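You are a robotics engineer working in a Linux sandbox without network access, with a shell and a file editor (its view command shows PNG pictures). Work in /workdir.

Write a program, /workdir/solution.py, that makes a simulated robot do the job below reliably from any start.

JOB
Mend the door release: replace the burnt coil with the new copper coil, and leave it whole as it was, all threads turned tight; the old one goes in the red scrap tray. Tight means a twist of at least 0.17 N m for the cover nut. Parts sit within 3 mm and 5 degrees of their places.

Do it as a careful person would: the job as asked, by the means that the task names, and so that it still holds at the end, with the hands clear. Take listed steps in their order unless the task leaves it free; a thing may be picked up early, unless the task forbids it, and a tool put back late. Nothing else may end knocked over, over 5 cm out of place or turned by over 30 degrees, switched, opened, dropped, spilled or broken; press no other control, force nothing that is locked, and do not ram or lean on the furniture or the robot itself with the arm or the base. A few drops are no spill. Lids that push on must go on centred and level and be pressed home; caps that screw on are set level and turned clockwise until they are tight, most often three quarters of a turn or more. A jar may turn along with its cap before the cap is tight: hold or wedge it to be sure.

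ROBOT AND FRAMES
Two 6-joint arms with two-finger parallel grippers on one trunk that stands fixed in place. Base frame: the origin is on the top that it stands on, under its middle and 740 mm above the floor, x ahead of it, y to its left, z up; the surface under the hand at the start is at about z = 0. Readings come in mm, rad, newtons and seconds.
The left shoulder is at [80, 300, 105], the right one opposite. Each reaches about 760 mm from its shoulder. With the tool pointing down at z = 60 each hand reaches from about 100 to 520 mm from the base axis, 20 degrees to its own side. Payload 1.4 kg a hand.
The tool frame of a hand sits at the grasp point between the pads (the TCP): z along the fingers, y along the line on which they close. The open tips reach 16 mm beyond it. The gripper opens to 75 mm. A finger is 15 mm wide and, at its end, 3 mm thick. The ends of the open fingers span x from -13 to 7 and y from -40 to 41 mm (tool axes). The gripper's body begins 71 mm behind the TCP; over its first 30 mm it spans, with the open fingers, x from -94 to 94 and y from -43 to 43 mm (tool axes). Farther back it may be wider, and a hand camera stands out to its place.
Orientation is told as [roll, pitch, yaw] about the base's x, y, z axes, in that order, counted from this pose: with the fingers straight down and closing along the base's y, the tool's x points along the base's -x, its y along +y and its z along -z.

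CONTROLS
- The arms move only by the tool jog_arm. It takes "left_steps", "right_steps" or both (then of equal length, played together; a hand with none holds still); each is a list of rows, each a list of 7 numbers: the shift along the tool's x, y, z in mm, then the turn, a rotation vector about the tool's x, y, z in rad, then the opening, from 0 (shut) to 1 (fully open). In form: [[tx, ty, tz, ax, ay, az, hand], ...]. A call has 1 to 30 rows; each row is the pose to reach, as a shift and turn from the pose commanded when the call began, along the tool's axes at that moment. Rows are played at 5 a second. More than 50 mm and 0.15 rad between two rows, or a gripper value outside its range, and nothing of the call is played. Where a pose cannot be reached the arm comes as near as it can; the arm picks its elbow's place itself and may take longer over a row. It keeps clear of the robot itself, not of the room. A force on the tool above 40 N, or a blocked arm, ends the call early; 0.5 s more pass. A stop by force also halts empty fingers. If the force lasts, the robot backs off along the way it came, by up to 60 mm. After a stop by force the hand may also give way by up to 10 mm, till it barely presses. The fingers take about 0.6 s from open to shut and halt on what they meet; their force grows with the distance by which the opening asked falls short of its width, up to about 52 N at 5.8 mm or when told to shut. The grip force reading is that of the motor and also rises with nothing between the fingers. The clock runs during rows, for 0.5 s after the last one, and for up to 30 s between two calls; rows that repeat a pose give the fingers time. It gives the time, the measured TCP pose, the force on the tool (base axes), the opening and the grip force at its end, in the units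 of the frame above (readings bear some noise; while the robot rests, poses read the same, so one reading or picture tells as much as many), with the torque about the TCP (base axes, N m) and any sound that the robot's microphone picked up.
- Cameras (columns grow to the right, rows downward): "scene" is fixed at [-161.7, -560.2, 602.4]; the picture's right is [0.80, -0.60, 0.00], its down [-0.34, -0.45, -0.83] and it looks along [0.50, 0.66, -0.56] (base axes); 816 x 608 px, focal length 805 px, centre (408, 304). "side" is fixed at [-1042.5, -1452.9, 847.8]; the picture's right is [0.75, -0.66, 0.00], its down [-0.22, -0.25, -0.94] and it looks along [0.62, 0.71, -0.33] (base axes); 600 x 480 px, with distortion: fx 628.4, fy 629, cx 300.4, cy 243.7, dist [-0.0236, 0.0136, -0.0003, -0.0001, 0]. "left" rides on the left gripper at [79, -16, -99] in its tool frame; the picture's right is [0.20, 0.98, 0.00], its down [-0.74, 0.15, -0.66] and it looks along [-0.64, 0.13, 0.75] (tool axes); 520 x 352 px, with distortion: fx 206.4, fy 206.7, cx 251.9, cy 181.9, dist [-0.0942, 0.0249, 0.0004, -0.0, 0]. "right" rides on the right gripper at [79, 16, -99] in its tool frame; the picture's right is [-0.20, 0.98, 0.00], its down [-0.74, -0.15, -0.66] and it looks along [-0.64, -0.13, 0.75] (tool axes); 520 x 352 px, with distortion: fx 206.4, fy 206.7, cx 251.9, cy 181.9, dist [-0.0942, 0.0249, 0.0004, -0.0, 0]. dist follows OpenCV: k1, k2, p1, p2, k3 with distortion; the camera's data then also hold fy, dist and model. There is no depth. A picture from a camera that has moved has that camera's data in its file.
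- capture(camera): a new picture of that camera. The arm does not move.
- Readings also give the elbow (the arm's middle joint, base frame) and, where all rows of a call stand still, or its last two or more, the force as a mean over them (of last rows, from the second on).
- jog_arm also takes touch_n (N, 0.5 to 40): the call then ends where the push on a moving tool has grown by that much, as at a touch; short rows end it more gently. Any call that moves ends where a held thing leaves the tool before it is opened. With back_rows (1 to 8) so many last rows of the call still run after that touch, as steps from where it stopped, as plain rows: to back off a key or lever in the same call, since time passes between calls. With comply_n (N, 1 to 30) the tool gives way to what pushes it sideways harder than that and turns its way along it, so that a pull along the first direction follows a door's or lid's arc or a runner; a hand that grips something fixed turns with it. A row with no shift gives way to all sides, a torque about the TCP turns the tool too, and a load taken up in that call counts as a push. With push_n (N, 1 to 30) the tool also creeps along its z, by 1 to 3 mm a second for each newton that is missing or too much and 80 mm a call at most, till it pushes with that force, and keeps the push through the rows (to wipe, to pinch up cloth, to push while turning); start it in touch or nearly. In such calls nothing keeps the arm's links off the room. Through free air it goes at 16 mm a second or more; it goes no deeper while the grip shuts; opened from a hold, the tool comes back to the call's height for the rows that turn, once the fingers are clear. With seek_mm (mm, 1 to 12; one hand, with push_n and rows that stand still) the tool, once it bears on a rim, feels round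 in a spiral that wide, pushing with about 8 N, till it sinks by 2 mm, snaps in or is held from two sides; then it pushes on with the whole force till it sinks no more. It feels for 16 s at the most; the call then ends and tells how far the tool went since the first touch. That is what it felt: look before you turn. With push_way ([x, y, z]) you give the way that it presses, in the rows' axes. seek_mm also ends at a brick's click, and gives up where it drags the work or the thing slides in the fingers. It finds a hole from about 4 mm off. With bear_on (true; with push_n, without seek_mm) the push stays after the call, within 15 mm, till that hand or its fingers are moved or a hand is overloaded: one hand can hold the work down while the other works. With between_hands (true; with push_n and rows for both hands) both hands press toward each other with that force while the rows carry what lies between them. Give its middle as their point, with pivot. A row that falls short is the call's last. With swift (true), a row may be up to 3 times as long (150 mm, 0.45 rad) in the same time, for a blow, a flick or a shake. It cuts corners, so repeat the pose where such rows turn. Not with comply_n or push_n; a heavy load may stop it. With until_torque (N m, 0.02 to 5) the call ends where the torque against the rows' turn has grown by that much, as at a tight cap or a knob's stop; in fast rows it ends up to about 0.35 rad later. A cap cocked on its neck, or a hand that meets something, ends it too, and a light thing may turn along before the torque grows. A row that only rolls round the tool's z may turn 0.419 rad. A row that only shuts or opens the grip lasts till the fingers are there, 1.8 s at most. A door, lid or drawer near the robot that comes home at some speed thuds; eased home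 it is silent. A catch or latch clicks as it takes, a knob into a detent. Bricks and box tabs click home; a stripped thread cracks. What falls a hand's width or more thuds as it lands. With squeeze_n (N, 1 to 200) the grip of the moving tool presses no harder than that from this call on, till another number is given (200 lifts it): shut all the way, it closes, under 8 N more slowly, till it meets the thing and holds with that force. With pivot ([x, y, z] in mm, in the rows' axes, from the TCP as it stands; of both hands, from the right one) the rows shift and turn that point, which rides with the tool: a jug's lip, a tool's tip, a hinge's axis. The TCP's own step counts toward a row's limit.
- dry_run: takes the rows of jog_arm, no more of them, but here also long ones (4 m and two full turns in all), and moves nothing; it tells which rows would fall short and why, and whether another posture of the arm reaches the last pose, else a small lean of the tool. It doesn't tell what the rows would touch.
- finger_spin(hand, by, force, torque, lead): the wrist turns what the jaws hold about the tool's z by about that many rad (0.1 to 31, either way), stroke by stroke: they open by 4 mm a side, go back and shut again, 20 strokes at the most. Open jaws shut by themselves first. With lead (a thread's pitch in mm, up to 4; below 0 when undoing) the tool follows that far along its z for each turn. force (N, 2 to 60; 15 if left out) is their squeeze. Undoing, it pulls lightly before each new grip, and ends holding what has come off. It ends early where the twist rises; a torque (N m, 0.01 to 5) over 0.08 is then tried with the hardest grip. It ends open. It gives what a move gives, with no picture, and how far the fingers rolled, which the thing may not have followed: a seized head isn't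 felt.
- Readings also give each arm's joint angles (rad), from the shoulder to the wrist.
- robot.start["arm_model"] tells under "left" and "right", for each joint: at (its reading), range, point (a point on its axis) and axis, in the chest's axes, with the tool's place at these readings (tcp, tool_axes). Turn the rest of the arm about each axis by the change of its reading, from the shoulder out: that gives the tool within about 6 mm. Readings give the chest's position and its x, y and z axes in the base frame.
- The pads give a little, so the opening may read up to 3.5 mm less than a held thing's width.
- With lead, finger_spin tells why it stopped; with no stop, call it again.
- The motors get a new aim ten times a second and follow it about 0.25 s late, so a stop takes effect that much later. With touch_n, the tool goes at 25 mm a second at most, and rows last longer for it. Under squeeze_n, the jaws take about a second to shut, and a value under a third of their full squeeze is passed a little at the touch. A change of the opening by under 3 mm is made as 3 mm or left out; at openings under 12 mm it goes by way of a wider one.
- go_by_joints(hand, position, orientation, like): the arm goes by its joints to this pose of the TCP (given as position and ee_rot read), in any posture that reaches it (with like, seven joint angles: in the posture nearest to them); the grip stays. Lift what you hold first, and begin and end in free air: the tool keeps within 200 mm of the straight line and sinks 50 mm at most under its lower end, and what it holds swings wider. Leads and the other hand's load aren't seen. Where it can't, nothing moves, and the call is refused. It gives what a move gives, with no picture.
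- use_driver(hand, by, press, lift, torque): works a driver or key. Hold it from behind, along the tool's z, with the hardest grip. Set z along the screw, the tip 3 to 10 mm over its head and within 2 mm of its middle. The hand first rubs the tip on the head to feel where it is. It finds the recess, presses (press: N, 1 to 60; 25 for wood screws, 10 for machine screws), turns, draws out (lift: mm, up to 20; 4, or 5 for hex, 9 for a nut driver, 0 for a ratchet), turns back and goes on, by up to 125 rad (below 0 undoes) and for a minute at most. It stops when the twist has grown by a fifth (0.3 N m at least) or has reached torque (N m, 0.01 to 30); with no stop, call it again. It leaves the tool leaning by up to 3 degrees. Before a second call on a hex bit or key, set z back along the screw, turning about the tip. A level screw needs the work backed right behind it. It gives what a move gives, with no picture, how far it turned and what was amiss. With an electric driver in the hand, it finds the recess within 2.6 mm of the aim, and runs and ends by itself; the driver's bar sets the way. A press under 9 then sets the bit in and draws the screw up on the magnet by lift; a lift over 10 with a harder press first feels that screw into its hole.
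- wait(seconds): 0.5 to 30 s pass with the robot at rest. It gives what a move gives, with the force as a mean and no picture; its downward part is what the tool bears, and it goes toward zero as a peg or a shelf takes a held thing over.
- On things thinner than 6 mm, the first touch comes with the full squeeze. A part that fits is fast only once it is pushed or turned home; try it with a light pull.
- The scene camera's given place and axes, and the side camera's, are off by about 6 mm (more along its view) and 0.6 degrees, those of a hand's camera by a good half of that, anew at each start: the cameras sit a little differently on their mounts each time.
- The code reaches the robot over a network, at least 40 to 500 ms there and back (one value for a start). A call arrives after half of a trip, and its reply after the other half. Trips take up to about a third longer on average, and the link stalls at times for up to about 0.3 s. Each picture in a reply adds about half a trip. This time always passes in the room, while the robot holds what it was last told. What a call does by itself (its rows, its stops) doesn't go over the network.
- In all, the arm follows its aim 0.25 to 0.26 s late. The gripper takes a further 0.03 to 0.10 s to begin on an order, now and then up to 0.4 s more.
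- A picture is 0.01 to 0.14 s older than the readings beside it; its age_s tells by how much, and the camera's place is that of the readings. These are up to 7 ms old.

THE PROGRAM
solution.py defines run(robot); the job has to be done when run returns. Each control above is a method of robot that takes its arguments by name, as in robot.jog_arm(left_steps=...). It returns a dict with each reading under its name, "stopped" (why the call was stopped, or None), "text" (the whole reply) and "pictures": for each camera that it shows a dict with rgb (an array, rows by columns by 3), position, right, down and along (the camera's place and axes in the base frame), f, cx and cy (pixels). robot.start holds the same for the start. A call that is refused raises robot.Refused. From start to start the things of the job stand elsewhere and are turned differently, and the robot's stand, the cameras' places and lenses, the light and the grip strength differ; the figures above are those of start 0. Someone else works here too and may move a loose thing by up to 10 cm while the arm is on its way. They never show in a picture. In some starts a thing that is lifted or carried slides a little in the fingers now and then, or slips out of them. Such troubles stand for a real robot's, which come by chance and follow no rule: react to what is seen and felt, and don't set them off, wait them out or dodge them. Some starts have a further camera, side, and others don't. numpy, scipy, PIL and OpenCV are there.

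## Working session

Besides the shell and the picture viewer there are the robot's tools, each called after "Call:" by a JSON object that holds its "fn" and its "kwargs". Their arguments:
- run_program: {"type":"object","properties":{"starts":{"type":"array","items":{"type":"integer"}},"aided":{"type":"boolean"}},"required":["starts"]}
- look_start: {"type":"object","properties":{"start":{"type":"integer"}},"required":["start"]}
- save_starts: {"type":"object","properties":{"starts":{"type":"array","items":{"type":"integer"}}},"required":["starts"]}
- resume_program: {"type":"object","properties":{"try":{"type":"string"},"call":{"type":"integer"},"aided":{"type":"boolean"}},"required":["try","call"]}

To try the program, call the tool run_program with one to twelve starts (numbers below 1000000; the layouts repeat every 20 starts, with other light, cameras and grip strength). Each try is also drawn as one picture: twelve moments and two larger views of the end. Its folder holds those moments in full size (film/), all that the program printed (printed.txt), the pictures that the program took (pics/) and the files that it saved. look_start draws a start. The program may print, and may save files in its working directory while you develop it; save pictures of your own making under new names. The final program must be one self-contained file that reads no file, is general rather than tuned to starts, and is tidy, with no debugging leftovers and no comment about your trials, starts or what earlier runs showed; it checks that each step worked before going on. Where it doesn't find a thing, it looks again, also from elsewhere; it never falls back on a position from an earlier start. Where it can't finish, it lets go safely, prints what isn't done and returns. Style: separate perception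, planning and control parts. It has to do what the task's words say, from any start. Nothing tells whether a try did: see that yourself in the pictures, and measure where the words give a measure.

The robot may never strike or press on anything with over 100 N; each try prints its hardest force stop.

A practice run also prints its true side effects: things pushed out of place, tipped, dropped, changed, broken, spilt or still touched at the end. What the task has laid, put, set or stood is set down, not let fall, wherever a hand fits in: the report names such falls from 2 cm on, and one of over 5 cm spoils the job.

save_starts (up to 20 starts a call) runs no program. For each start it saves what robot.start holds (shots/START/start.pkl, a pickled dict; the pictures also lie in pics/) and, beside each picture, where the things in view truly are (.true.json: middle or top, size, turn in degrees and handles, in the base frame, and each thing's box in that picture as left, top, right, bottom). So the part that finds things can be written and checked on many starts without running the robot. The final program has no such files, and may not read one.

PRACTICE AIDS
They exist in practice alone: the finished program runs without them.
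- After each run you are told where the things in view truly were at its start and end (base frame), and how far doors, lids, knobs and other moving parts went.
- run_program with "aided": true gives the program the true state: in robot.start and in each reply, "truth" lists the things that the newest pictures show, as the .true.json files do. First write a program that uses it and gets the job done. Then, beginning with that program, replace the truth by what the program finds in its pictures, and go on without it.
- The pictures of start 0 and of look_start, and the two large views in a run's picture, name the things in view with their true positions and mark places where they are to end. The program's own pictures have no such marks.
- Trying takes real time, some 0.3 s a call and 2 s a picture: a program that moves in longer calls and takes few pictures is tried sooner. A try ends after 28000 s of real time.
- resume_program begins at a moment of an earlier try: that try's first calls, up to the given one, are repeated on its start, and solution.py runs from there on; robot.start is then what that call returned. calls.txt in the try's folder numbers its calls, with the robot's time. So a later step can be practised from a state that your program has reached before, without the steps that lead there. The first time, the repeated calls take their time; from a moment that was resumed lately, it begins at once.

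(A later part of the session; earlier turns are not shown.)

```bash
cd /workdir; cp dev/core.py solution.py; cat src/1_geometry.py src/2_things.py
```

```text
"""Mend the door release: take it apart, swap the burnt coil for the new one, put it together.

Lengths are in mm, angles in rad, and poses are 4 x 4 matrices in these frames:
  bench: on the table under the middle of the release's cover, z up, the latch housing at -y;
  part:  at the middle of a part's underside, z up, x along its length;
  hand:  at the grasp point, z up the fingers, x away from the camera, the jaws closing along y.

The arms' readings are degrees off, so each hand is guided by its own camera: the edges of models
of the things are fitted to its pictures, which tells where the hand and the things truly are.
"""
import copy
import itertools

import cv2
import numpy as np


class Setback(Exception):
    """A step went wrong in a way that another attempt may mend."""


class Unfinished(Exception):
    """The job cannot go on."""


# ------------------------------------------------------------------------------------------------
# Geometry
# ------------------------------------------------------------------------------------------------

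TOOL_SIGNS = np.array([-1.0, 1.0, -1.0])  # The tool's axes in the hand frame.
ACROSS, UP = np.eye(3)[1:]


def rotation(vector):
    return cv2.Rodrigues(np.array(vector, float))[0]


def rotation_vector(axes):
    return cv2.Rodrigues(np.array(axes, float))[0].ravel()


def aligning(way, goal):
    """The rotation vector that turns one unit vector into another."""
    axis = np.cross(way, goal) + [1e-9, 0, 0]
    return axis / np.linalg.norm(axis) * np.arccos(np.clip(way @ goal, -1, 1))


def nearest_rotation(axes):
    u, _, v = np.linalg.svd(axes)
    return u @ v


def pose(position, axes):
    result = np.eye(4)
    result[:3, :3], result[:3, 3] = axes, position
    return result


def level(x=0.0, y=0.0, z=0.0, yaw=0.0):
    return pose([x, y, z], rotation([0, 0, yaw]))


def raised(frame, height):
    return level(z=height) @ frame


def inverse(frame):
    return pose(-frame[:3, :3].T @ frame[:3, 3], frame[:3, :3].T)


def transform(frame, points):
    return np.asarray(points) @ frame[:3, :3].T + frame[:3, 3]


def twist(motion):
    """The pose given by a shift and a rotation vector."""
    return pose(motion[:3], rotation(motion[3:]))


def untwist(frame):
    return np.r_[frame[:3, 3], rotation_vector(frame[:3, :3])]


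def adjoint(frame):
    """Carries a small twist from the axes of `frame` to those it is given in."""
    axes = frame[:3, :3]
    return np.block([[axes, np.cross(frame[:3, 3], axes.T).T], [np.zeros((3, 3)), axes]])


def heading(frame):
    return np.arctan2(frame[1, 0] - frame[0, 1], frame[0, 0] + frame[1, 1])


def tilt(frame):
    return np.arccos(np.clip(frame[2, 2], -1, 1))


def wrap(angle):
    return (angle + np.pi) % (2 * np.pi) - np.pi


def variance(*deviations):
    return np.diag(np.square(np.array(deviations, float)))


def in_axes(frame, covariance):
    """The covariance of a twist, told along the axes of `frame`."""
    turn = np.kron(np.eye(2), frame[:3, :3].T)
    return turn @ covariance @ turn.T


def matrix_root(covariance):
    values, vectors = np.linalg.eigh(covariance)
    return vectors * np.sqrt(np.maximum(values, 0))


def grid(xs, ys):
    return np.array(list(itertools.product(xs, ys)), float)


def spaced(low, high, step):
    return np.linspace(low, high, int(np.ceil((high - low) / step)) + 1)


# ------------------------------------------------------------------------------------------------
# Models of the things
# ------------------------------------------------------------------------------------------------

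GREEN, BOARD, CREAM, WHITE = (98, 130, 106), (200, 195, 180), (205, 196, 172), (215, 208, 195)
SLATE, STEEL, BLACK, BROWN = (68, 69, 72), (140, 140, 132), (52, 50, 50), (90, 66, 50)
GOLD, COPPER, BLUE, RED = (215, 160, 50), (178, 88, 36), (64, 102, 176), (166, 52, 50)
SHADE = (136, 130, 119)

BOARD_TOP, BOARD_X, BOARD_Y = 8.0, (-115.0, 153.8), (-360.0, 339.2)
TRAY_FLOOR = 4.0
STUD_Y, STUD_TOP, PITCH = 32.0, 72.0, 1.0
LENGTHWISE = -np.pi / 2

# The ways in which parts can lie, each told by the part's own direction that then points up.
UPRIGHT, ON_SIDE, ON_END, UPSIDE_DOWN = BOX_RESTS = np.array([UP, ACROSS, [1, 0, 0], -UP])
NUT_RESTS = np.array([[0, np.sin(angle), np.cos(angle)] for angle in np.radians([0, 53, 84, 180])])


class Solid:
    """A convex body between a lower and an upper outline, with points along its edges.

    `trust` weighs its edges in a fit; below zero, it also voids the edges that border on it.
    """

    def __init__(self, lower, upper, z0, z1, colour, frame=None, smooth=False, step=2.5, trust=1.0):
        frame = np.eye(4) if frame is None else frame
        count = len(lower)
        low = np.c_[np.array(lower, float), np.full(count, z0)]
        high = np.c_[np.array(upper, float), np.full(count, z1)]
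        sides = np.cross(np.roll(low, -1, 0) - low, high - low)
        sides /= np.linalg.norm(sides, axis=1)[:, None]
        self.normals = np.vstack([sides, [0, 0, 1], [0, 0, -1]]) @ frame[:3, :3].T
        self.offsets = np.r_[(sides * low).sum(1), z1, -z0] + self.normals @ frame[:3, 3]
        low, high = transform(frame, low), transform(frame, high)
        self.corners = np.vstack([low, high])
        self.middle = self.corners.mean(0)
        self.radius = np.linalg.norm(self.corners - self.middle, axis=1).max()
        self.colour, self.trust = np.array(colour, float), trust

        rows = []
        for i in range(count if trust > 0 else 0):
            following = (i + 1) % count
            for a, b, other_face, rounded in ((high[i], high[following], count, False),
                                              (low[i], low[following], count + 1, False),
                                              (low[i], high[i], (i - 1) % count, smooth)):
                length = np.linalg.norm(b - a)
                n = max(1, round(length / step))
                rows += [np.r_[a + (b - a) * (k + 0.5) / n, (b - a) / n, i, other_face, rounded]
                         for k in range(n)]
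        rows = np.reshape(rows, (-1, 9))
        self.points, self.strides = rows[:, :3], rows[:, 3:6]
        self.faces, self.rounded = rows[:, 6:8].astype(int), rows[:, 8] > 0

    def moved(self, frame):
        other = copy.copy(self)
        other.normals, other.strides = self.normals @ frame[:3, :3].T, self.strides @ frame[:3, :3].T
        other.offsets = self.offsets + other.normals @ frame[:3, 3]
        other.points, other.corners, other.middle = (
            transform(frame, points) for points in (self.points, self.corners, self.middle))
        return other

    def edges_facing(self, eye):
        front = (self.normals @ eye > self.offsets)[self.faces]
        return np.where(self.rounded, front[:, 0] ^ front[:, 1], front[:, 0] | front[:, 1])

    def hit(self, eye, rays):
        """The distance along each ray to the solid, and the face that it meets."""
        slope = rays @ self.normals.T
        reach = (self.offsets - self.normals @ eye) / np.where(slope == 0, 1e-12, slope)
        entering = np.where(slope < 0, reach, -np.inf)
        near, far = entering.max(1), np.where(slope >= 0, reach, np.inf).min(1)
        return np.where((near < far) & (near > 0), near, np.inf), entering.argmax(1)


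def rectangle(xs, ys):
    (x0, x1), (y0, y1) = sorted(xs), sorted(ys)
    return [[x0, y0], [x1, y0], [x1, y1], [x0, y1]]


def box(xs, ys, zs, colour, **options):
    return Solid(rectangle(xs, ys), rectangle(xs, ys), *zs, colour, **options)


def cylinder(x, y, radius, zs, colour, sides=24, **options):
    angles = np.arange(sides) * 2 * np.pi / sides
    radius *= 2 / (1 + np.cos(np.pi / sides))
    outline = np.c_[x + radius * np.cos(angles), y + radius * np.sin(angles)]
    return Solid(outline, outline, *zs, colour, smooth=True, **options)


def bench_solids():
    """The mat, the board, the jig and the release's body in it."""
    solids = [box((-175, 180), (-420, 400), (-5, 0), GREEN, trust=0),
              box(BOARD_X, BOARD_Y, (0, BOARD_TOP), BOARD, step=6, trust=0.7),
              box((-26.9, 26.9), (-115, 55.3), (8, 20), STEEL, trust=0.6),
              box((-26.8, 5.8), (-115.3, -107), (20, 47.4), STEEL, trust=0.6),
              box((-26.8, 5.8), (-63.8, -56.3), (20, 47.4), STEEL, trust=0.6),
              box((5.8, 26.9), (-115.3, -56.2), (20, 47), STEEL, trust=0.6),
              box((-25, 5.8), (-107, -63.8), (20, 44), GOLD, trust=-1)]
    for s in (-1, 1):
        solids += [box((27.3 * s, 35.6 * s), (-123.9, -94.1), (8, 15), SLATE),
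                   box((27.3 * s, 35.6 * s), (33.8, 63.8), (8, 15), SLATE),
                   box((11.2 * s, 27.3 * s), (-123.9, -115.5), (8, 15), SLATE),
                   box((11.2 * s, 27.3 * s), (55.5, 63.8), (8, 15), SLATE),
                   box((13.6 * s, 16.55 * s), (-21.55, 21.55), (20, 27), BLACK),
                   box((-13.6, 13.6), (18.6 * s, 21.55 * s), (20, 27), BLACK),
                   box((-6, 6), (7 * s, 13 * s), (20, 20.1), GOLD, step=1.5),
                   cylinder(0, STUD_Y * s, 3, (20, STUD_TOP), STEEL, sides=10, trust=-1)]
    return solids


def board_rim():
    """A screen over the board's outline, which would pass for the edge of a pale part."""
    strips = [((x - 7, x + 7), BOARD_Y) for x in BOARD_X] + [(BOARD_X, (y - 9, y + 9)) for y in BOARD_Y]
    return [box(xs, ys, (0, BOARD_TOP + 0.1), BOARD, trust=-1) for xs, ys in strips]


def holes(radius, top):
    return [cylinder(s * STUD_Y, 0, radius, (top - 1, top + 0.02), (25, 25, 30), sides=16)
            for s in (-1, 1)]


def nut_solids():
    """A cover nut's head, the crown on it, the collar under it and the bore in that."""
    return [cylinder(0, 0, 11.8, (5.3, 14.5), BLACK), cylinder(0, 0, 8, (14.5, 16), BLACK, trust=0),
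            cylinder(0, 0, 7.4, (0, 5.3), BLACK),
            cylinder(0, 0, 3, (-0.02, 1), (8, 8, 8), sides=16, trust=2)]


def cover_solids():
    """The cover's shell, the shade in its open underside and the holes for the studs."""
    return [box((-54, 54), (-27, 27), (0, 42), CREAM), box((-51, 51), (-24, 24), (-0.02, 1), SHADE),
            *holes(3.8, 42)]


def coil_solids(winding, bobbin):
    along_x = pose([0, 0, 14.2], rotation([0, np.pi / 2, 0]))
    return [cylinder(0, 0, 12.9, (-14.2, 14.2), winding, frame=along_x),
            box((-14.2, 14.2), (-12.9, 12.9), (0, 2), bobbin),
            *(box((14.2 * s, 18.15 * s), (-12.9, 12.9), (0, 27), bobbin) for s in (-1, 1))]


def tray_solids():
    solids = [box((-53, 53), (-48, 48), (0, TRAY_FLOOR), RED, trust=0)]
    for s in (-1, 1):
        solids += [box((-55, 55), (48 * s, 50 * s), (0, 26.5), RED, step=4),
                   box((53 * s, 55 * s), (-48, 48), (0, 26.5), RED, step=4)]
    return solids


# Sections of a finger from its tip up: height, extent along x, inner and outer face along y.
FINGER = np.array([[-16.0, -4.8, 5.4, 0.25, 2.32],
                   [-11.1, -6.3, 9.6, -0.05, 3.03],
                   [5.5, -5.5, 24.2, 0.38, 5.37],
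                   [45.0, -7.2, 58.8, 2.71, 19.28]])


def gripper_solids(opening, swell=0.0, trust=1.0):
    solids = [box((-40, 94), (-90, 90), (66, 110), BLACK, trust=-1)]
    for s in (-1, 1):
        sections = [rectangle((x0 - swell, x1 + swell),
                              (s * (opening / 2 + inner - swell), s * (opening / 2 + outer + swell)))
                    for _, x0, x1, inner, outer in FINGER]
        for i, share in enumerate((1, 1, 0.5)):
            solids.append(Solid(sections[i], sections[i + 1], FINGER[i, 0] - swell,
                                FINGER[i + 1, 0], BLACK, step=1.5, trust=trust * share))
        solids.append(box((-10, 80), (s * (opening / 2 - 1), s * (opening / 2 + 30)), (40, 75),
                          BLACK, trust=-1))
    return solids


class Part:
    """A loose thing: its shape, how to handle it, and where it is believed to be.

    `rests` are the ways it can lie, `grip` is the height of the grasp point, `lean` how far a hand
    has room to lean at it, `poise` how far its weight lies above its middle, and `catch` how far
    above its seat it stands when it misses the studs or the pocket. `pose` is in the bench frame,
    or in the hand frame while `holder` has it.
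    """

    def __init__(self, name, solids, rests=(UPRIGHT,), grip=0.0, squeeze=28, lean=0.62, poise=0.0,
                 seat=None, catch=0.0, hover=None, turns=(0.0,), is_round=False):
        self.name, self.solids, self.rests, self.poise = name, solids, rests, poise
        self.grip, self.squeeze, self.lean = grip, squeeze, lean
        self.seat, self.catch, self.turns, self.is_round = seat, catch, turns, is_round
        self.hover = catch + 3.5 if hover is None else hover
        self.corners = np.vstack([solid.corners for solid in solids])
        self.extent = np.ptp(self.corners, axis=0)
        self.middle = np.array([0, 0, self.extent[2] / 2])
        footprint = grid(*(spaced(-half, half, 9) for half in self.extent[:2] / 2))
        self.outline = np.vstack([np.c_[footprint, np.full(len(footprint), height)]
                                  for height in (0, self.extent[2])])
        self.shroud = box(*np.transpose(self.middle + np.outer([-1, 1], self.extent / 2 + 3)), BLACK,
                          trust=-1)
        self.pose, self.cov, self.drift = None, None, None
        self.place, self.holder = 'unknown', None
        self.beneath, self.misfits = None, 0
        self.forget_failures()

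    @property
    def centre(self):
        return transform(self.pose, self.middle)

    def width(self, grip):
        """Its width between the jaws of a hand at `grip` in its own frame."""
        return self.extent[np.abs(grip[:3, 1]).argmax()]

    def faces(self, up):
        """Its rests and their like round its own z; if it is round, those toward `up`."""
        yaws = [np.arctan2(-up[0], up[1])] if self.is_round else [0, np.pi]
        return [rotation([0, 0, yaw]) @ rest for rest in self.rests for yaw in yaws]

    def stature(self, face):
        """The height of its weight when it lies with `face` up."""
        return ((self.middle + self.poise * UP - self.corners) @ face).max()

    def falls_to(self, up):
        """The face that is up once it has been let go with its own direction `up` upward."""
        return max(self.faces(up), key=lambda face: face @ up / self.stature(face))

    def turned(self, frame, face, way):
        """A pose of it, turned about its middle till its own direction `face` points along `way`."""
        axes = rotation(aligning(frame[:3, :3] @ face, way)) @ frame[:3, :3]
        return pose(transform(frame, self.middle) - axes @ self.middle, axes)

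    def squared(self, frame):
        """Its pose in a hand once the jaws have squared and centred it."""
        if self.is_round:
            frame = frame @ level(yaw=np.arctan2(-frame[1, 0], frame[1, 1]))
        face = max([*np.eye(3), *-np.eye(3)], key=lambda normal: normal @ frame[1, :3])
        return level(y=-transform(frame, self.middle)[1]) @ self.turned(frame, face, ACROSS)

    def lowered(self, frame, floor):
        return raised(frame, floor - transform(frame, self.corners)[:, 2].min())

    def resting(self, frame, floor):
        """The pose into which it falls from `frame` on to the height `floor`."""
        return self.lowered(self.turned(frame, self.falls_to(frame[2, :3]), UP), floor)

    def attitudes(self, rests):
        """Its poses, at all headings, when it lies at the origin in one of these ways."""
        frames = []
        for rest in rests:
            frame = self.lowered(self.turned(level(*-self.middle), rest, UP), 0)
            spans, flat = np.abs(frame[:3, :3]) @ self.extent, abs(rest[2]) > 0.99
            yaws = spaced(0, np.pi if flat else 2 * np.pi, 12 / np.hypot(*spans[:2]))[1:]
            frames += [level(yaw=yaw) @ frame for yaw in ([0.0] if flat and self.is_round else yaws)]
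        return frames

    def looseness(self, frame, flat):
        """The covariance of its points being a mm off `frame`: any way, or only sliding if `flat`."""
        spans, free = np.abs(frame[:3, :3]) @ self.extent, float(not flat)
        turns = np.array([free, free, 1]) / (np.sqrt(spans @ spans - spans ** 2) / 2)
        into = adjoint(pose(self.middle, frame[:3, :3].T))
        return into @ variance(1, 1, free, *turns) @ into.T

    def same_way_round(self, frame):
        """A pose of it or the one half a turn round that looks alike, whichever is nearer its last."""
        last = frame if self.pose is None else self.pose
        return frame if last[:3, 0] @ frame[:3, 0] >= 0 else frame @ level(yaw=np.pi)

    def believe(self, place, frame, cov, drift, holder=None):
        """Sets where it is, how well that is known, and how much that loosens between looks."""
        self.place, self.pose, self.cov, self.drift, self.holder = place, frame, cov, drift, holder

    def lay(self, frame, flat=True, doubt=1.5):
        """Notes it as lying loose, either `flat` on a face or propped up."""
        looseness = self.looseness(frame, flat)
        self.believe('loose', frame, looseness * doubt ** 2, looseness * 0.1)

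    def lose(self, frame):
        self.believe('unknown', frame, None, None)

    def refute(self):
        """Notes that it does not lie as it was believed to."""
        self.refuted.append(self.pose)
        self.lose(self.pose)

    def refutals(self, frame):
        """How often it has turned out not to lie about like this."""
        return sum(np.linalg.norm(transform(other - frame, self.middle)) < 8
                   and other[:3, 2] @ frame[:3, 2] > 0.9 for other in self.refuted)

    def forget_failures(self):
        self.failed_grips, self.refuted, self.drags = [], [], 0

    def mount(self, height=0.0):
        rise = 0.5 if self.is_round else 0.0
        self.believe('mounted', raised(self.seat, height), variance(0.4, 0.4, rise, 0, 0, 0.004),
                     variance(0.03, 0.03, rise, 0, 0, 0))


class World:
    """All the things of the job."""

    def __init__(self):
        def seat(height, y=0.0):
            return level(0, y, height, LENGTHWISE)

        def nut(y):
            return Part('cover nut', nut_solids(), NUT_RESTS, 19.5, squeeze=200, seat=seat(62, y),
                        catch=10, turns=(0.0, np.pi / 2, np.pi), is_round=True)

        def coil(name, winding, bobbin):
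            return Part(name, coil_solids(winding, bobbin), BOX_RESTS, 28, seat=seat(20), catch=7.5,
                        turns=(0.0, np.pi))

        self.bench = bench_solids()
        self.nuts = [nut(STUD_Y), nut(-STUD_Y)]
        self.cover = Part('cover', cover_solids(), BOX_RESTS, 32, lean=0.79, poise=6, seat=seat(20),
                          catch=14, hover=31)
        self.bar = Part('retainer bar', [box((-41, 41), (-8, 8), (0, 9), BLUE)] + holes(3.6, 9),
                        (UPRIGHT, ON_SIDE), 20, seat=seat(48), catch=24)
        self.burnt = coil('burnt coil', (46, 42, 40), BROWN)
        self.coil = coil('new coil', COPPER, WHITE)
        self.tray = Part('scrap tray', tray_solids())
        self.cover.beneath, self.bar.beneath = self.bar, self.coil
        self.parts = self.nuts + [self.cover, self.bar, self.burnt, self.coil, self.tray]
        for part in self.nuts + [self.cover, self.bar, self.burnt]:
            part.mount()

    def standing(self, *besides):
        """The parts whose place on the bench is known."""
        return [part for part in self.parts
                if part.place in ('mounted', 'loose') and part not in besides]

    def astray(self, *besides):
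        """The parts that have been lost sight of."""
        return [part for part in self.parts
                if part.place == 'unknown' and part.pose is not None and part not in besides]

    def blind_spots(self):
        """Screens over what a part that has gone astray may have come down on."""
        spans = [transform(part.pose, part.corners).T for part in self.astray(self.tray)]
        return [box((xs.min() - 6, xs.max() + 6), (ys.min() - 6, ys.max() + 6),
                    (0, min(zs.max(), STUD_TOP)), BLACK, trust=-1) for xs, ys, zs in spans]

    def held(self):
        return [part for part in self.parts if part.place == 'held']

    def in_tray(self, part):
        return part.place == self.tray.place == 'loose' and bool(
            (np.abs(transform(inverse(self.tray.pose), part.centre)) < (44, 39, 26)).all())
```

```bash
cd /workdir; cat src/6_job.py
```

```text
# ------------------------------------------------------------------------------------------------
# The job
# ------------------------------------------------------------------------------------------------

TIGHT_TORQUE = 0.23
HOVER = 8.0


class Job:
    """The steps of the repair. Each checks its result and can be taken up again after a setback."""

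    def __init__(self, robot):
        self.robot, self.world = robot, World()
        self.arms = [Arm(robot, side) for side in ('left', 'right')]
        self.active = None
        self.turns = {nut: 0.0 for nut in self.world.nuts}

    def steps(self):
        world = self.world
        scrap = ('put the burnt coil in the scrap tray', self.scrap, world.burnt)
        return [*((f'find the release from the {arm.side}', self.survey, arm) for arm in self.arms),
                ('find the scrap tray', self.find_afresh, world.tray),
                ('find the new coil', self.find, world.coil),
                *(('take a cover nut off', self.remove_nut, nut) for nut in world.nuts),
                *((f'take the {part.name} off', self.set_aside, part)
                  for part in (world.cover, world.bar)),
                scrap,
                *((f'fit the {part.name}', self.install, part)
                  for part in (world.coil, world.bar, world.cover)),
                *(('screw a cover nut on tight', self.fasten_nut, nut) for nut in world.nuts),
                ('see that the burnt coil is still in the tray', *scrap[1:])]

    def persist(self, step, subject, attempts=20):
        for attempt in range(attempts):
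            try:
                if attempt:
                    self.recover()
                    self.tidy()
                return step(subject)
            except Setback as setback:
                print(f'Trying again: {setback}.')
        raise Unfinished('it went wrong too often')

    def recover(self):
        """Writes off a part that has left the hand, and lifts the hand clear."""
        arm = self.active
        if arm.has_dropped:
            arm.held.lose(arm.pose @ arm.held.pose)
            arm.held = None
        if not arm.held and arm.jaws == 0:
            arm.let_go()
        self.travel(arm, arm.pose)

    def tidy(self):
        """Empties the hands, finds all that has gone astray and clears the release of it."""
        arm, lost = self.active, self.active.eye.misses > 1
        if lost:
            self.survey(arm)
        for part in self.world.held():
            self.park(part)
            part.lose(part.pose)
        if lost:
            self.survey(next(other for other in self.arms if other is not arm))
        for part in reversed(self.world.parts):
            if part.pose is not None:
                self.find(part)
        for part in self.world.parts:
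            if in_the_way(part):
                self.set_aside(part)

    # Moving and looking

    def use(self, arm):
        for other in self.arms:
            if other is not arm and not other.resting:
                self.rest(other)
        self.active, arm.resting = arm, False

    def rest(self, arm):
        self.active = arm
        self.travel(arm, self.own_side(arm, 270, 330, 150), 75)
        arm.resting = True

    @staticmethod
    def own_side(arm, x, y, z):
        """A level pose given in the robot's frame, with y toward the arm's own side."""
        return inverse(arm.eye.bench) @ level(x, y if arm.side == 'left' else -y, z)

    def travel(self, arm, goal, jaws=None):
        jaws = arm.jaws if jaws is None or arm.held else jaws
        if arm.eye.bench_found:
            route = plan_route(self.world, arm, goal, arm.opening if arm.held else jaws)
        else:
            route = between(arm, arm.pose, goal, 22)[1:]
        arm.follow(route, jaws)

    def look(self, arm, *wanted):
        """Takes a picture and updates the hand and the things in it. Returns it with their fits.

        A loose part that has moved, or a `wanted` one that is not to be seen, is a setback.
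        """
        picture = arm.capture()
        layers = arm.eye.observe(picture, arm.q, arm.opening, self.world)
        if layers is None:
            raise Setback(f'the {arm.side} hand does not make out the bench')
        for part in self.world.standing():
            layer, before = layers[part], part.centre
            least = GOOD_FIT if part in wanted else POOR_FIT * (layer.sought > 20)
            if part.place == 'loose' and layer.found < least * (layer.sought - 5):
                if part in wanted:
                    part.refute()
                if tilt(part.pose) < 0.01 and part.pose[2, 3] < BOARD_TOP + 1:
                    self.spot(arm, picture, part, before, 150)
                if part.place == 'unknown' or np.linalg.norm(part.centre - before) > 6:
                    raise Setback(f'the {part.name} is not where it was')
        return picture, layers

    def look_from(self, arm, frame, *wanted):
        self.use(arm)
        self.travel(arm, frame, 75)
        return self.look(arm, *wanted)[0]

    def survey(self, arm):
        self.use(arm)
        earlier = copy.copy(arm.eye)
        arm.eye.forget_bench()
        for x, y in ((265, 30), (230, 90), (290, -20)):
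            self.travel(arm, self.own_side(arm, x, y, 165), 75)
            picture = arm.capture()
            if ((arm.held or arm.eye.calibrate(picture, arm.opening))
                    and arm.eye.find_bench(picture, arm.q, arm.opening, self.world)):
                break
        else:
            arm.eye = earlier
            raise Unfinished('the release is not to be seen')
        for part in (self.world.tray, self.world.coil):
            if part.place == 'unknown':
                self.spot(arm, picture, part, np.zeros(2), np.inf)
        nearer = arm.shoulder[:2] * max(0, 1 - 380 / np.linalg.norm(arm.shoulder[:2]))
        for yaw in (-0.9, 0.9):
            self.look_from(arm, level(*nearer, 125, arm.azimuth(np.eye(4)) + yaw))

    def view(self, arm, picture, part):
        return arm.eye.view(picture, arm.q, arm.opening, self.world, part)

    def spot(self, arm, picture, part, around, reach):
        """Searches one picture for a part that stands on its foot."""
        sighting = locate_upright(self.view(arm, picture, part), part, search_places(around, reach))
        if sighting and sighting.sure:
            part.lay(part.same_way_round(sighting.pose), doubt=3)

    def find(self, part):
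        """Looks from one place after another for a part whose whereabouts are unknown."""
        if part.place != 'unknown':
            return
        for spot in plan_lookouts(part):
            arm, frame = plan_view(self.arms, (*spot, 135))
            picture = self.look_from(arm, frame)
            if part.pose is None or part is self.world.tray:
                self.spot(arm, picture, part, spot, np.inf)
            else:
                self.seek_fallen(arm, self.view(arm, picture, part), part, spot)
            if part.place != 'unknown':
                return
        raise Unfinished(f'the {part.name} is nowhere to be seen')

    def find_afresh(self, part):
        """Finds a part from right above, as a sighting from afar may show too little of it."""
        part.lose(part.pose)
        self.find(part)

    def seek_fallen(self, arm, far, part, spot):
        """Searches a view for a part that may lie in any way, and looks again from either side."""
        terrain, last = Terrain(self.world, arm, part), part.pose
        sighting = locate([far], part, search_places(spot, 150), terrain, [last, part.seat])
        if not sighting or sighting.quality < POOR_FIT or sighting.evidence < 10:
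            return
        part.lay(sighting.pose, sighting.flat, doubt=4)
        views, centre, yaw = [far], part.centre, heading(arm.pose)
        try:
            for side in (-1, 1):
                arm, closer = plan_view(self.arms, centre + 50 * UP, (yaw + side, yaw + 1.6 * side))
                views.insert(0, self.view(arm, self.look_from(arm, closer), part))
        finally:
            part.lose(last)
        sighting = locate(views, part, search_places(centre, 45), terrain, [sighting.pose])
        if sighting.sure:
            part.lay(part.same_way_round(sighting.pose), sighting.flat)

    def settle(self, arm, part, goal, points, tolerance):
        """Approaches `goal()` till the pictures show the hand's `points` where they belong."""
        arm.anchor()
        for attempt in range(8):
            arm.approach(goal(), points().mean(0))
            self.look(arm, part)
            miss = transform(arm.pose, points()) - transform(goal(), points())
            if (np.linalg.norm(miss[:, :2], axis=1).max() < tolerance + 0.22 * attempt
                    and abs(miss[:, 2].mean()) < 2.2 + 0.2 * attempt):
                return
            if attempt and miss[:, 2].mean() > 8:
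                break
        raise Setback(f'the {arm.side} hand does not settle at the {part.name}')

    # Taking and placing

    def pick(self, part, arm, grip, opening):
        has_room = crowding(self.world, arm, part, part.pose @ grip, opening) < HEMMED_IN
        if part.place == 'loose' and part.drags + 3 * has_room <= len(part.failed_grips):
            self.drag(part)
            raise Setback(f'the {part.name} had to be drawn clear')
        self.use(arm)
        try:
            self.travel(arm, part.pose @ grip, opening)
        except Setback:
            part.failed_grips.append((arm, part.pose @ grip))
            raise
        self.look(arm, part)
        pads = np.array([[-20.0, 0, 0], [20.0, 0, 0]])
        part.failed_grips.append((arm, part.pose @ grip))
        self.settle(arm, part, lambda: part.pose @ grip, lambda: pads, 2.0)
        self.shut(arm, part)
        part.forget_failures()
        self.take_over(arm, part, inverse(arm.pose) @ part.pose)
        self.travel(arm, arm.pose)
        self.look(arm)

    def drag(self, part):
        """Presses the shut fingertips on a part and draws it to where they have more room."""
        arm, hand, way = plan_drag(self.world, self.arms, part)
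        part.drags += 1
        self.use(arm)
        self.travel(arm, hand, 0)
        self.settle(arm, part, lambda: raised(hand, 4), lambda: np.zeros((1, 3)), 2.0)
        arm.press(10)
        part.lose(level(*DRAG * way) @ part.pose)
        arm.work([level(*way * run - 6 * UP) @ hand for run in spaced(0, DRAG + 4, 4)])
        arm.line(raised(arm.pose, 15))

    @staticmethod
    def shut(arm, part):
        arm.set_jaws(0, part.squeeze)
        arm.grasp = arm.opening
        if not -4 < arm.opening - part.width(inverse(part.pose) @ arm.pose) < 1.3:
            if part.place == 'loose':
                part.refute()
            raise Setback(f'the jaws do not have the {part.name} squarely')

    @staticmethod
    def take_over(arm, part, frame):
        """Notes a part as held at about `frame`; the jaws have centred and squared it."""
        frame = part.squared(frame)
        part.believe('held', frame, in_axes(frame, variance(1.5, 0.4, 0.8, 0.012, 0.02, 0.012)),
                     in_axes(frame, variance(0.3, 0.05, 0.2, 0.002, 0.005, 0.002)), arm)
        arm.held = part

    def fetch(self, part, targets, arms=None):
        """Gets a part into a hand that can take it to one of `targets()`, setting it down on the way
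        to right it or to change hands if need be. Returns that arm and the best target."""
        arms = arms or self.arms
        for _ in range(9):
            self.find(part)
            cost, *choice = plan_pick(self.world, arms, part, targets())
            if cost > MOST_STRAIN:
                _, *choice = plan_pick(self.world, self.arms, part)
            self.pick(part, *choice)
            arm = part.holder
            cost, target = min(((grip_strain(self.world, arm, part, target, inverse(part.pose)), target)
                                for target in targets()), key=lambda option: option[0])
            if arm in arms and cost < MOST_STRAIN and well_held(part):
                return arm, target
            handing_over = well_held(part) and cost >= MOST_STRAIN
            self.park(part, [other for other in arms if other is not arm or not handing_over])
        raise Unfinished(f'neither hand can take the {part.name} to its place')

    def park(self, part, takers=()):
        arm = part.holder
        target = plan_parking(self.world, arm, part, takers)
        self.travel(arm, target @ inverse(part.pose))
        self.look(arm)
        arm.line(raised(target, HOVER) @ inverse(part.pose))
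        self.put_down(arm, part, target)

    def put_down(self, arm, part, target):
        """Lowers a part that hovers over `target` till it touches, lets go and sees where it is.

        If the target is tilted, the part tips over on to its next face."""
        arm.press(HOVER + 5)
        self.look(arm)
        frame, flat = arm.pose @ part.pose, tilt(target) < 0.1
        part.lay(part.resting(frame, target[2, 3]) if flat else frame, flat)
        arm.let_go()
        self.travel(arm, arm.pose)
        if flat:
            self.look(arm, part)
        else:
            part.lose(part.pose)
            self.find(part)

    def insert(self, arm, part, target):
        """Brings the held part over its seat and pushes till it has passed the studs' ends or the
        pocket's rim, feeling about if it does not."""
        reach = min(part.extent[0] / 2, STUD_Y) * (not part.is_round)
        keys = np.array([[-reach, 0, 0], [reach, 0, 0]]) + [0, 0, 38.0 * (part is self.world.cover)]
        self.travel(arm, raised(target, part.hover) @ inverse(part.pose))
        self.look(arm)
        for radius in (2.2, 3.0, 3.0, 4.0):
            if not well_held(part):
                raise Setback(f'the {part.name} has slid in the fingers')
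            self.settle(arm, part, lambda: raised(target, part.hover) @ inverse(part.pose),
                        lambda: transform(part.pose, keys), 0.9)
            arm.press(self.height(arm, part) - part.catch + 7)
            self.look(arm)
            if self.height(arm, part) > part.catch - 2:
                arm.rub(raised(target, part.catch - 5) @ inverse(part.pose), radius)
                self.look(arm)
            if self.height(arm, part) < part.catch - 2:
                return
        raise Setback(f'the {part.name} does not go in')

    @staticmethod
    def height(arm, part):
        """How far above its seat the held part is."""
        return (arm.pose @ part.pose)[2, 3] - part.seat[2, 3]

    # Steps

    def set_aside(self, part):
        if part.place == 'mounted' or in_the_way(part):
            self.pick(part, *plan_pick(self.world, self.arms, part)[1:])
            self.park(part)

    def scrap(self, part):
        tray = self.world.tray
        if self.world.in_tray(part):
            self.look_from(*plan_view(self.arms, tray.centre + [0, 0, 60]), tray, part)
        else:
            arm, target = self.fetch(part, lambda: [tray.pose @ level(z=TRAY_FLOOR, yaw=yaw)
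                                                    for yaw in np.arange(4) * np.pi / 2])
            inside = inverse(tray.pose) @ target
            self.travel(arm, target @ inverse(part.pose))
            self.look(arm, tray)
            self.settle(arm, tray, lambda: raised(tray.pose @ inside, HOVER) @ inverse(part.pose),
                        lambda: part.centre[None], 4.0)
            self.put_down(arm, part, tray.pose @ inside)
        if not self.world.in_tray(part):
            raise Setback('the burnt coil is not in the tray')

    def install(self, part):
        """Fits a part. If it keeps failing to seat, the one beneath it is first fitted afresh."""
        if part.beneath and part.misfits > 1:
            part.misfits = 0
            part.beneath.lose(part.beneath.pose)
            self.tidy()
        if part.beneath and part.beneath.place != 'mounted':
            self.install(part.beneath)
        arm, target = self.fetch(part, lambda: [part.seat @ level(yaw=turn) for turn in part.turns])
        self.insert(arm, part, target)
        for extra in (5, 10, 16):
            arm.press(self.height(arm, part) + extra)
            self.look(arm)
            if self.height(arm, part) < 2:
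                break
        least = SURE_FIT if self.height(arm, part) < 3 else 0.7
        part.mount()
        arm.let_go()
        self.travel(arm, arm.pose)
        if self.look(arm)[1][part].quality < least:
            part.lose(part.pose)
            part.misfits += 1
            raise Setback(f'the {part.name} is not down on its seat')

    # Nuts

    def grip_nut(self, arm, nut, yaw):
        """Turns the open hand back round a nut on its stud, centres it there and shuts it."""
        def goal():
            return level(*nut.pose[:3, 3] + [0, 0, nut.grip], yaw)

        if np.linalg.norm(arm.pose[:3, 3] - goal()[:3, 3]) > 10:
            self.travel(arm, goal(), nut.extent[1] + JAW_ROOM)
        else:
            arm.line(goal())
        self.look(arm)
        if (np.abs(arm.pose[:3, 3] - goal()[:3, 3]) > 2.5).any():
            self.settle(arm, nut, goal, lambda: np.zeros((1, 3)), 2.5)
        self.shut(arm, nut)

    def turn_nut(self, arm, nut, angle, step=0.12, sink=0.0, **options):
        """Turns the gripped nut, anticlockwise if positive. Returns whether a torque stopped it."""
        start, count = arm.pose, int(abs(angle) / step) + 1
        stopped = arm.work([level(*nut.pose[:2, 3], start[2, 3] - sink + PITCH * turn / (2 * np.pi),
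                                  heading(start) + turn)
                            for turn in np.linspace(0, angle, count + 1)[1:]], **options)
        turned = (angle + wrap(heading(arm.pose) - heading(start) - angle)) / (2 * np.pi)
        self.turns[nut] += turned
        nut.pose = raised(nut.pose, PITCH * turned)
        return stopped

    @staticmethod
    def comes_away(arm):
        """Pulls lightly on the gripped nut. Returns whether it is off its thread."""
        start = arm.pose
        arm.work([raised(start, 4.5), raised(start, 9)])
        return arm.pose[2, 3] - start[2, 3] > 5

    def remove_nut(self, nut):
        if nut.place != 'mounted':
            return
        arm, low, high = plan_turning(self.arms, nut)
        self.use(arm)
        while self.turns[nut] < 14:
            self.grip_nut(arm, nut, low)
            in_hand = level(z=(inverse(arm.pose) @ nut.pose)[2, 3])
            self.turn_nut(arm, nut, high - low)
            if self.turns[nut] > 4 and self.comes_away(arm):
                self.take_over(arm, nut, in_hand)
                self.park(nut)
                return
            arm.let_go()
        raise Unfinished('a cover nut does not come off')

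    def start_nut(self, arm, nut, low):
        """Sets a nut on its stud and turns it till its thread holds."""
        arm, target = self.fetch(nut, lambda: [nut.seat @ level(yaw=turn) for turn in nut.turns], [arm])
        self.insert(arm, nut, target)
        in_hand, before = nut.pose, self.turns[nut]
        nut.mount(self.height(arm, nut))
        arm.held = None
        self.turn_nut(arm, nut, -((heading(arm.pose) - low) % (2 * np.pi)), sink=4)
        if self.comes_away(arm):
            self.turns[nut] = before
            self.take_over(arm, nut, in_hand)
            raise Setback('the nut has not caught its thread')
        arm.let_go()

    def fasten_nut(self, nut):
        arm, low, high = plan_turning(self.arms, nut)
        if nut.place != 'mounted':
            self.start_nut(arm, nut, low)
        self.use(arm)
        stops = 0
        while stops < 2:
            if self.turns[nut] < -4:
                raise Unfinished('a cover nut does not get tight')
            free_run = 2 * np.pi * (self.turns[nut] - 0.8)
            span = min(high - low, max(free_run, 1.3))
            self.grip_nut(arm, nut, high)
            stopped = self.turn_nut(arm, nut, -span, 0.12 if free_run > 1.3 else 0.05,
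                                    until_torque=TIGHT_TORQUE)
            arm.let_go()
            stops = stops + 1 if stopped else 0
        self.travel(arm, arm.pose)
        self.look(arm)
        if nut.pose[2, 3] > nut.seat[2, 3] + 3 and self.turns[nut] > 2:
            self.remove_nut(nut)
            raise Setback('a cover nut has jammed above the cover')

    def withdraw(self):
        """Sets down what a hand still holds and takes both hands away."""
        for arm in self.arms:
            for _ in range(3):
                try:
                    if not arm.resting:
                        self.active = arm
                        self.recover()
                        if arm.held:
                            self.park(arm.held)
                        self.rest(arm)
                except (Setback, Unfinished, self.robot.Refused) as trouble:
                    print(f'While withdrawing: {trouble}.')


def run(robot):
    job = Job(robot)
    steps = job.steps()
    for number, (name, step, subject) in enumerate(steps):
        try:
            job.persist(step, subject)
        except (Unfinished, robot.Refused) as trouble:
            print(f'Stopped: {trouble}. Not done: ' + '; '.join(left[0] for left in steps[number:]))
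            break
        print(f'Done: {name}.')
    job.withdraw()
```

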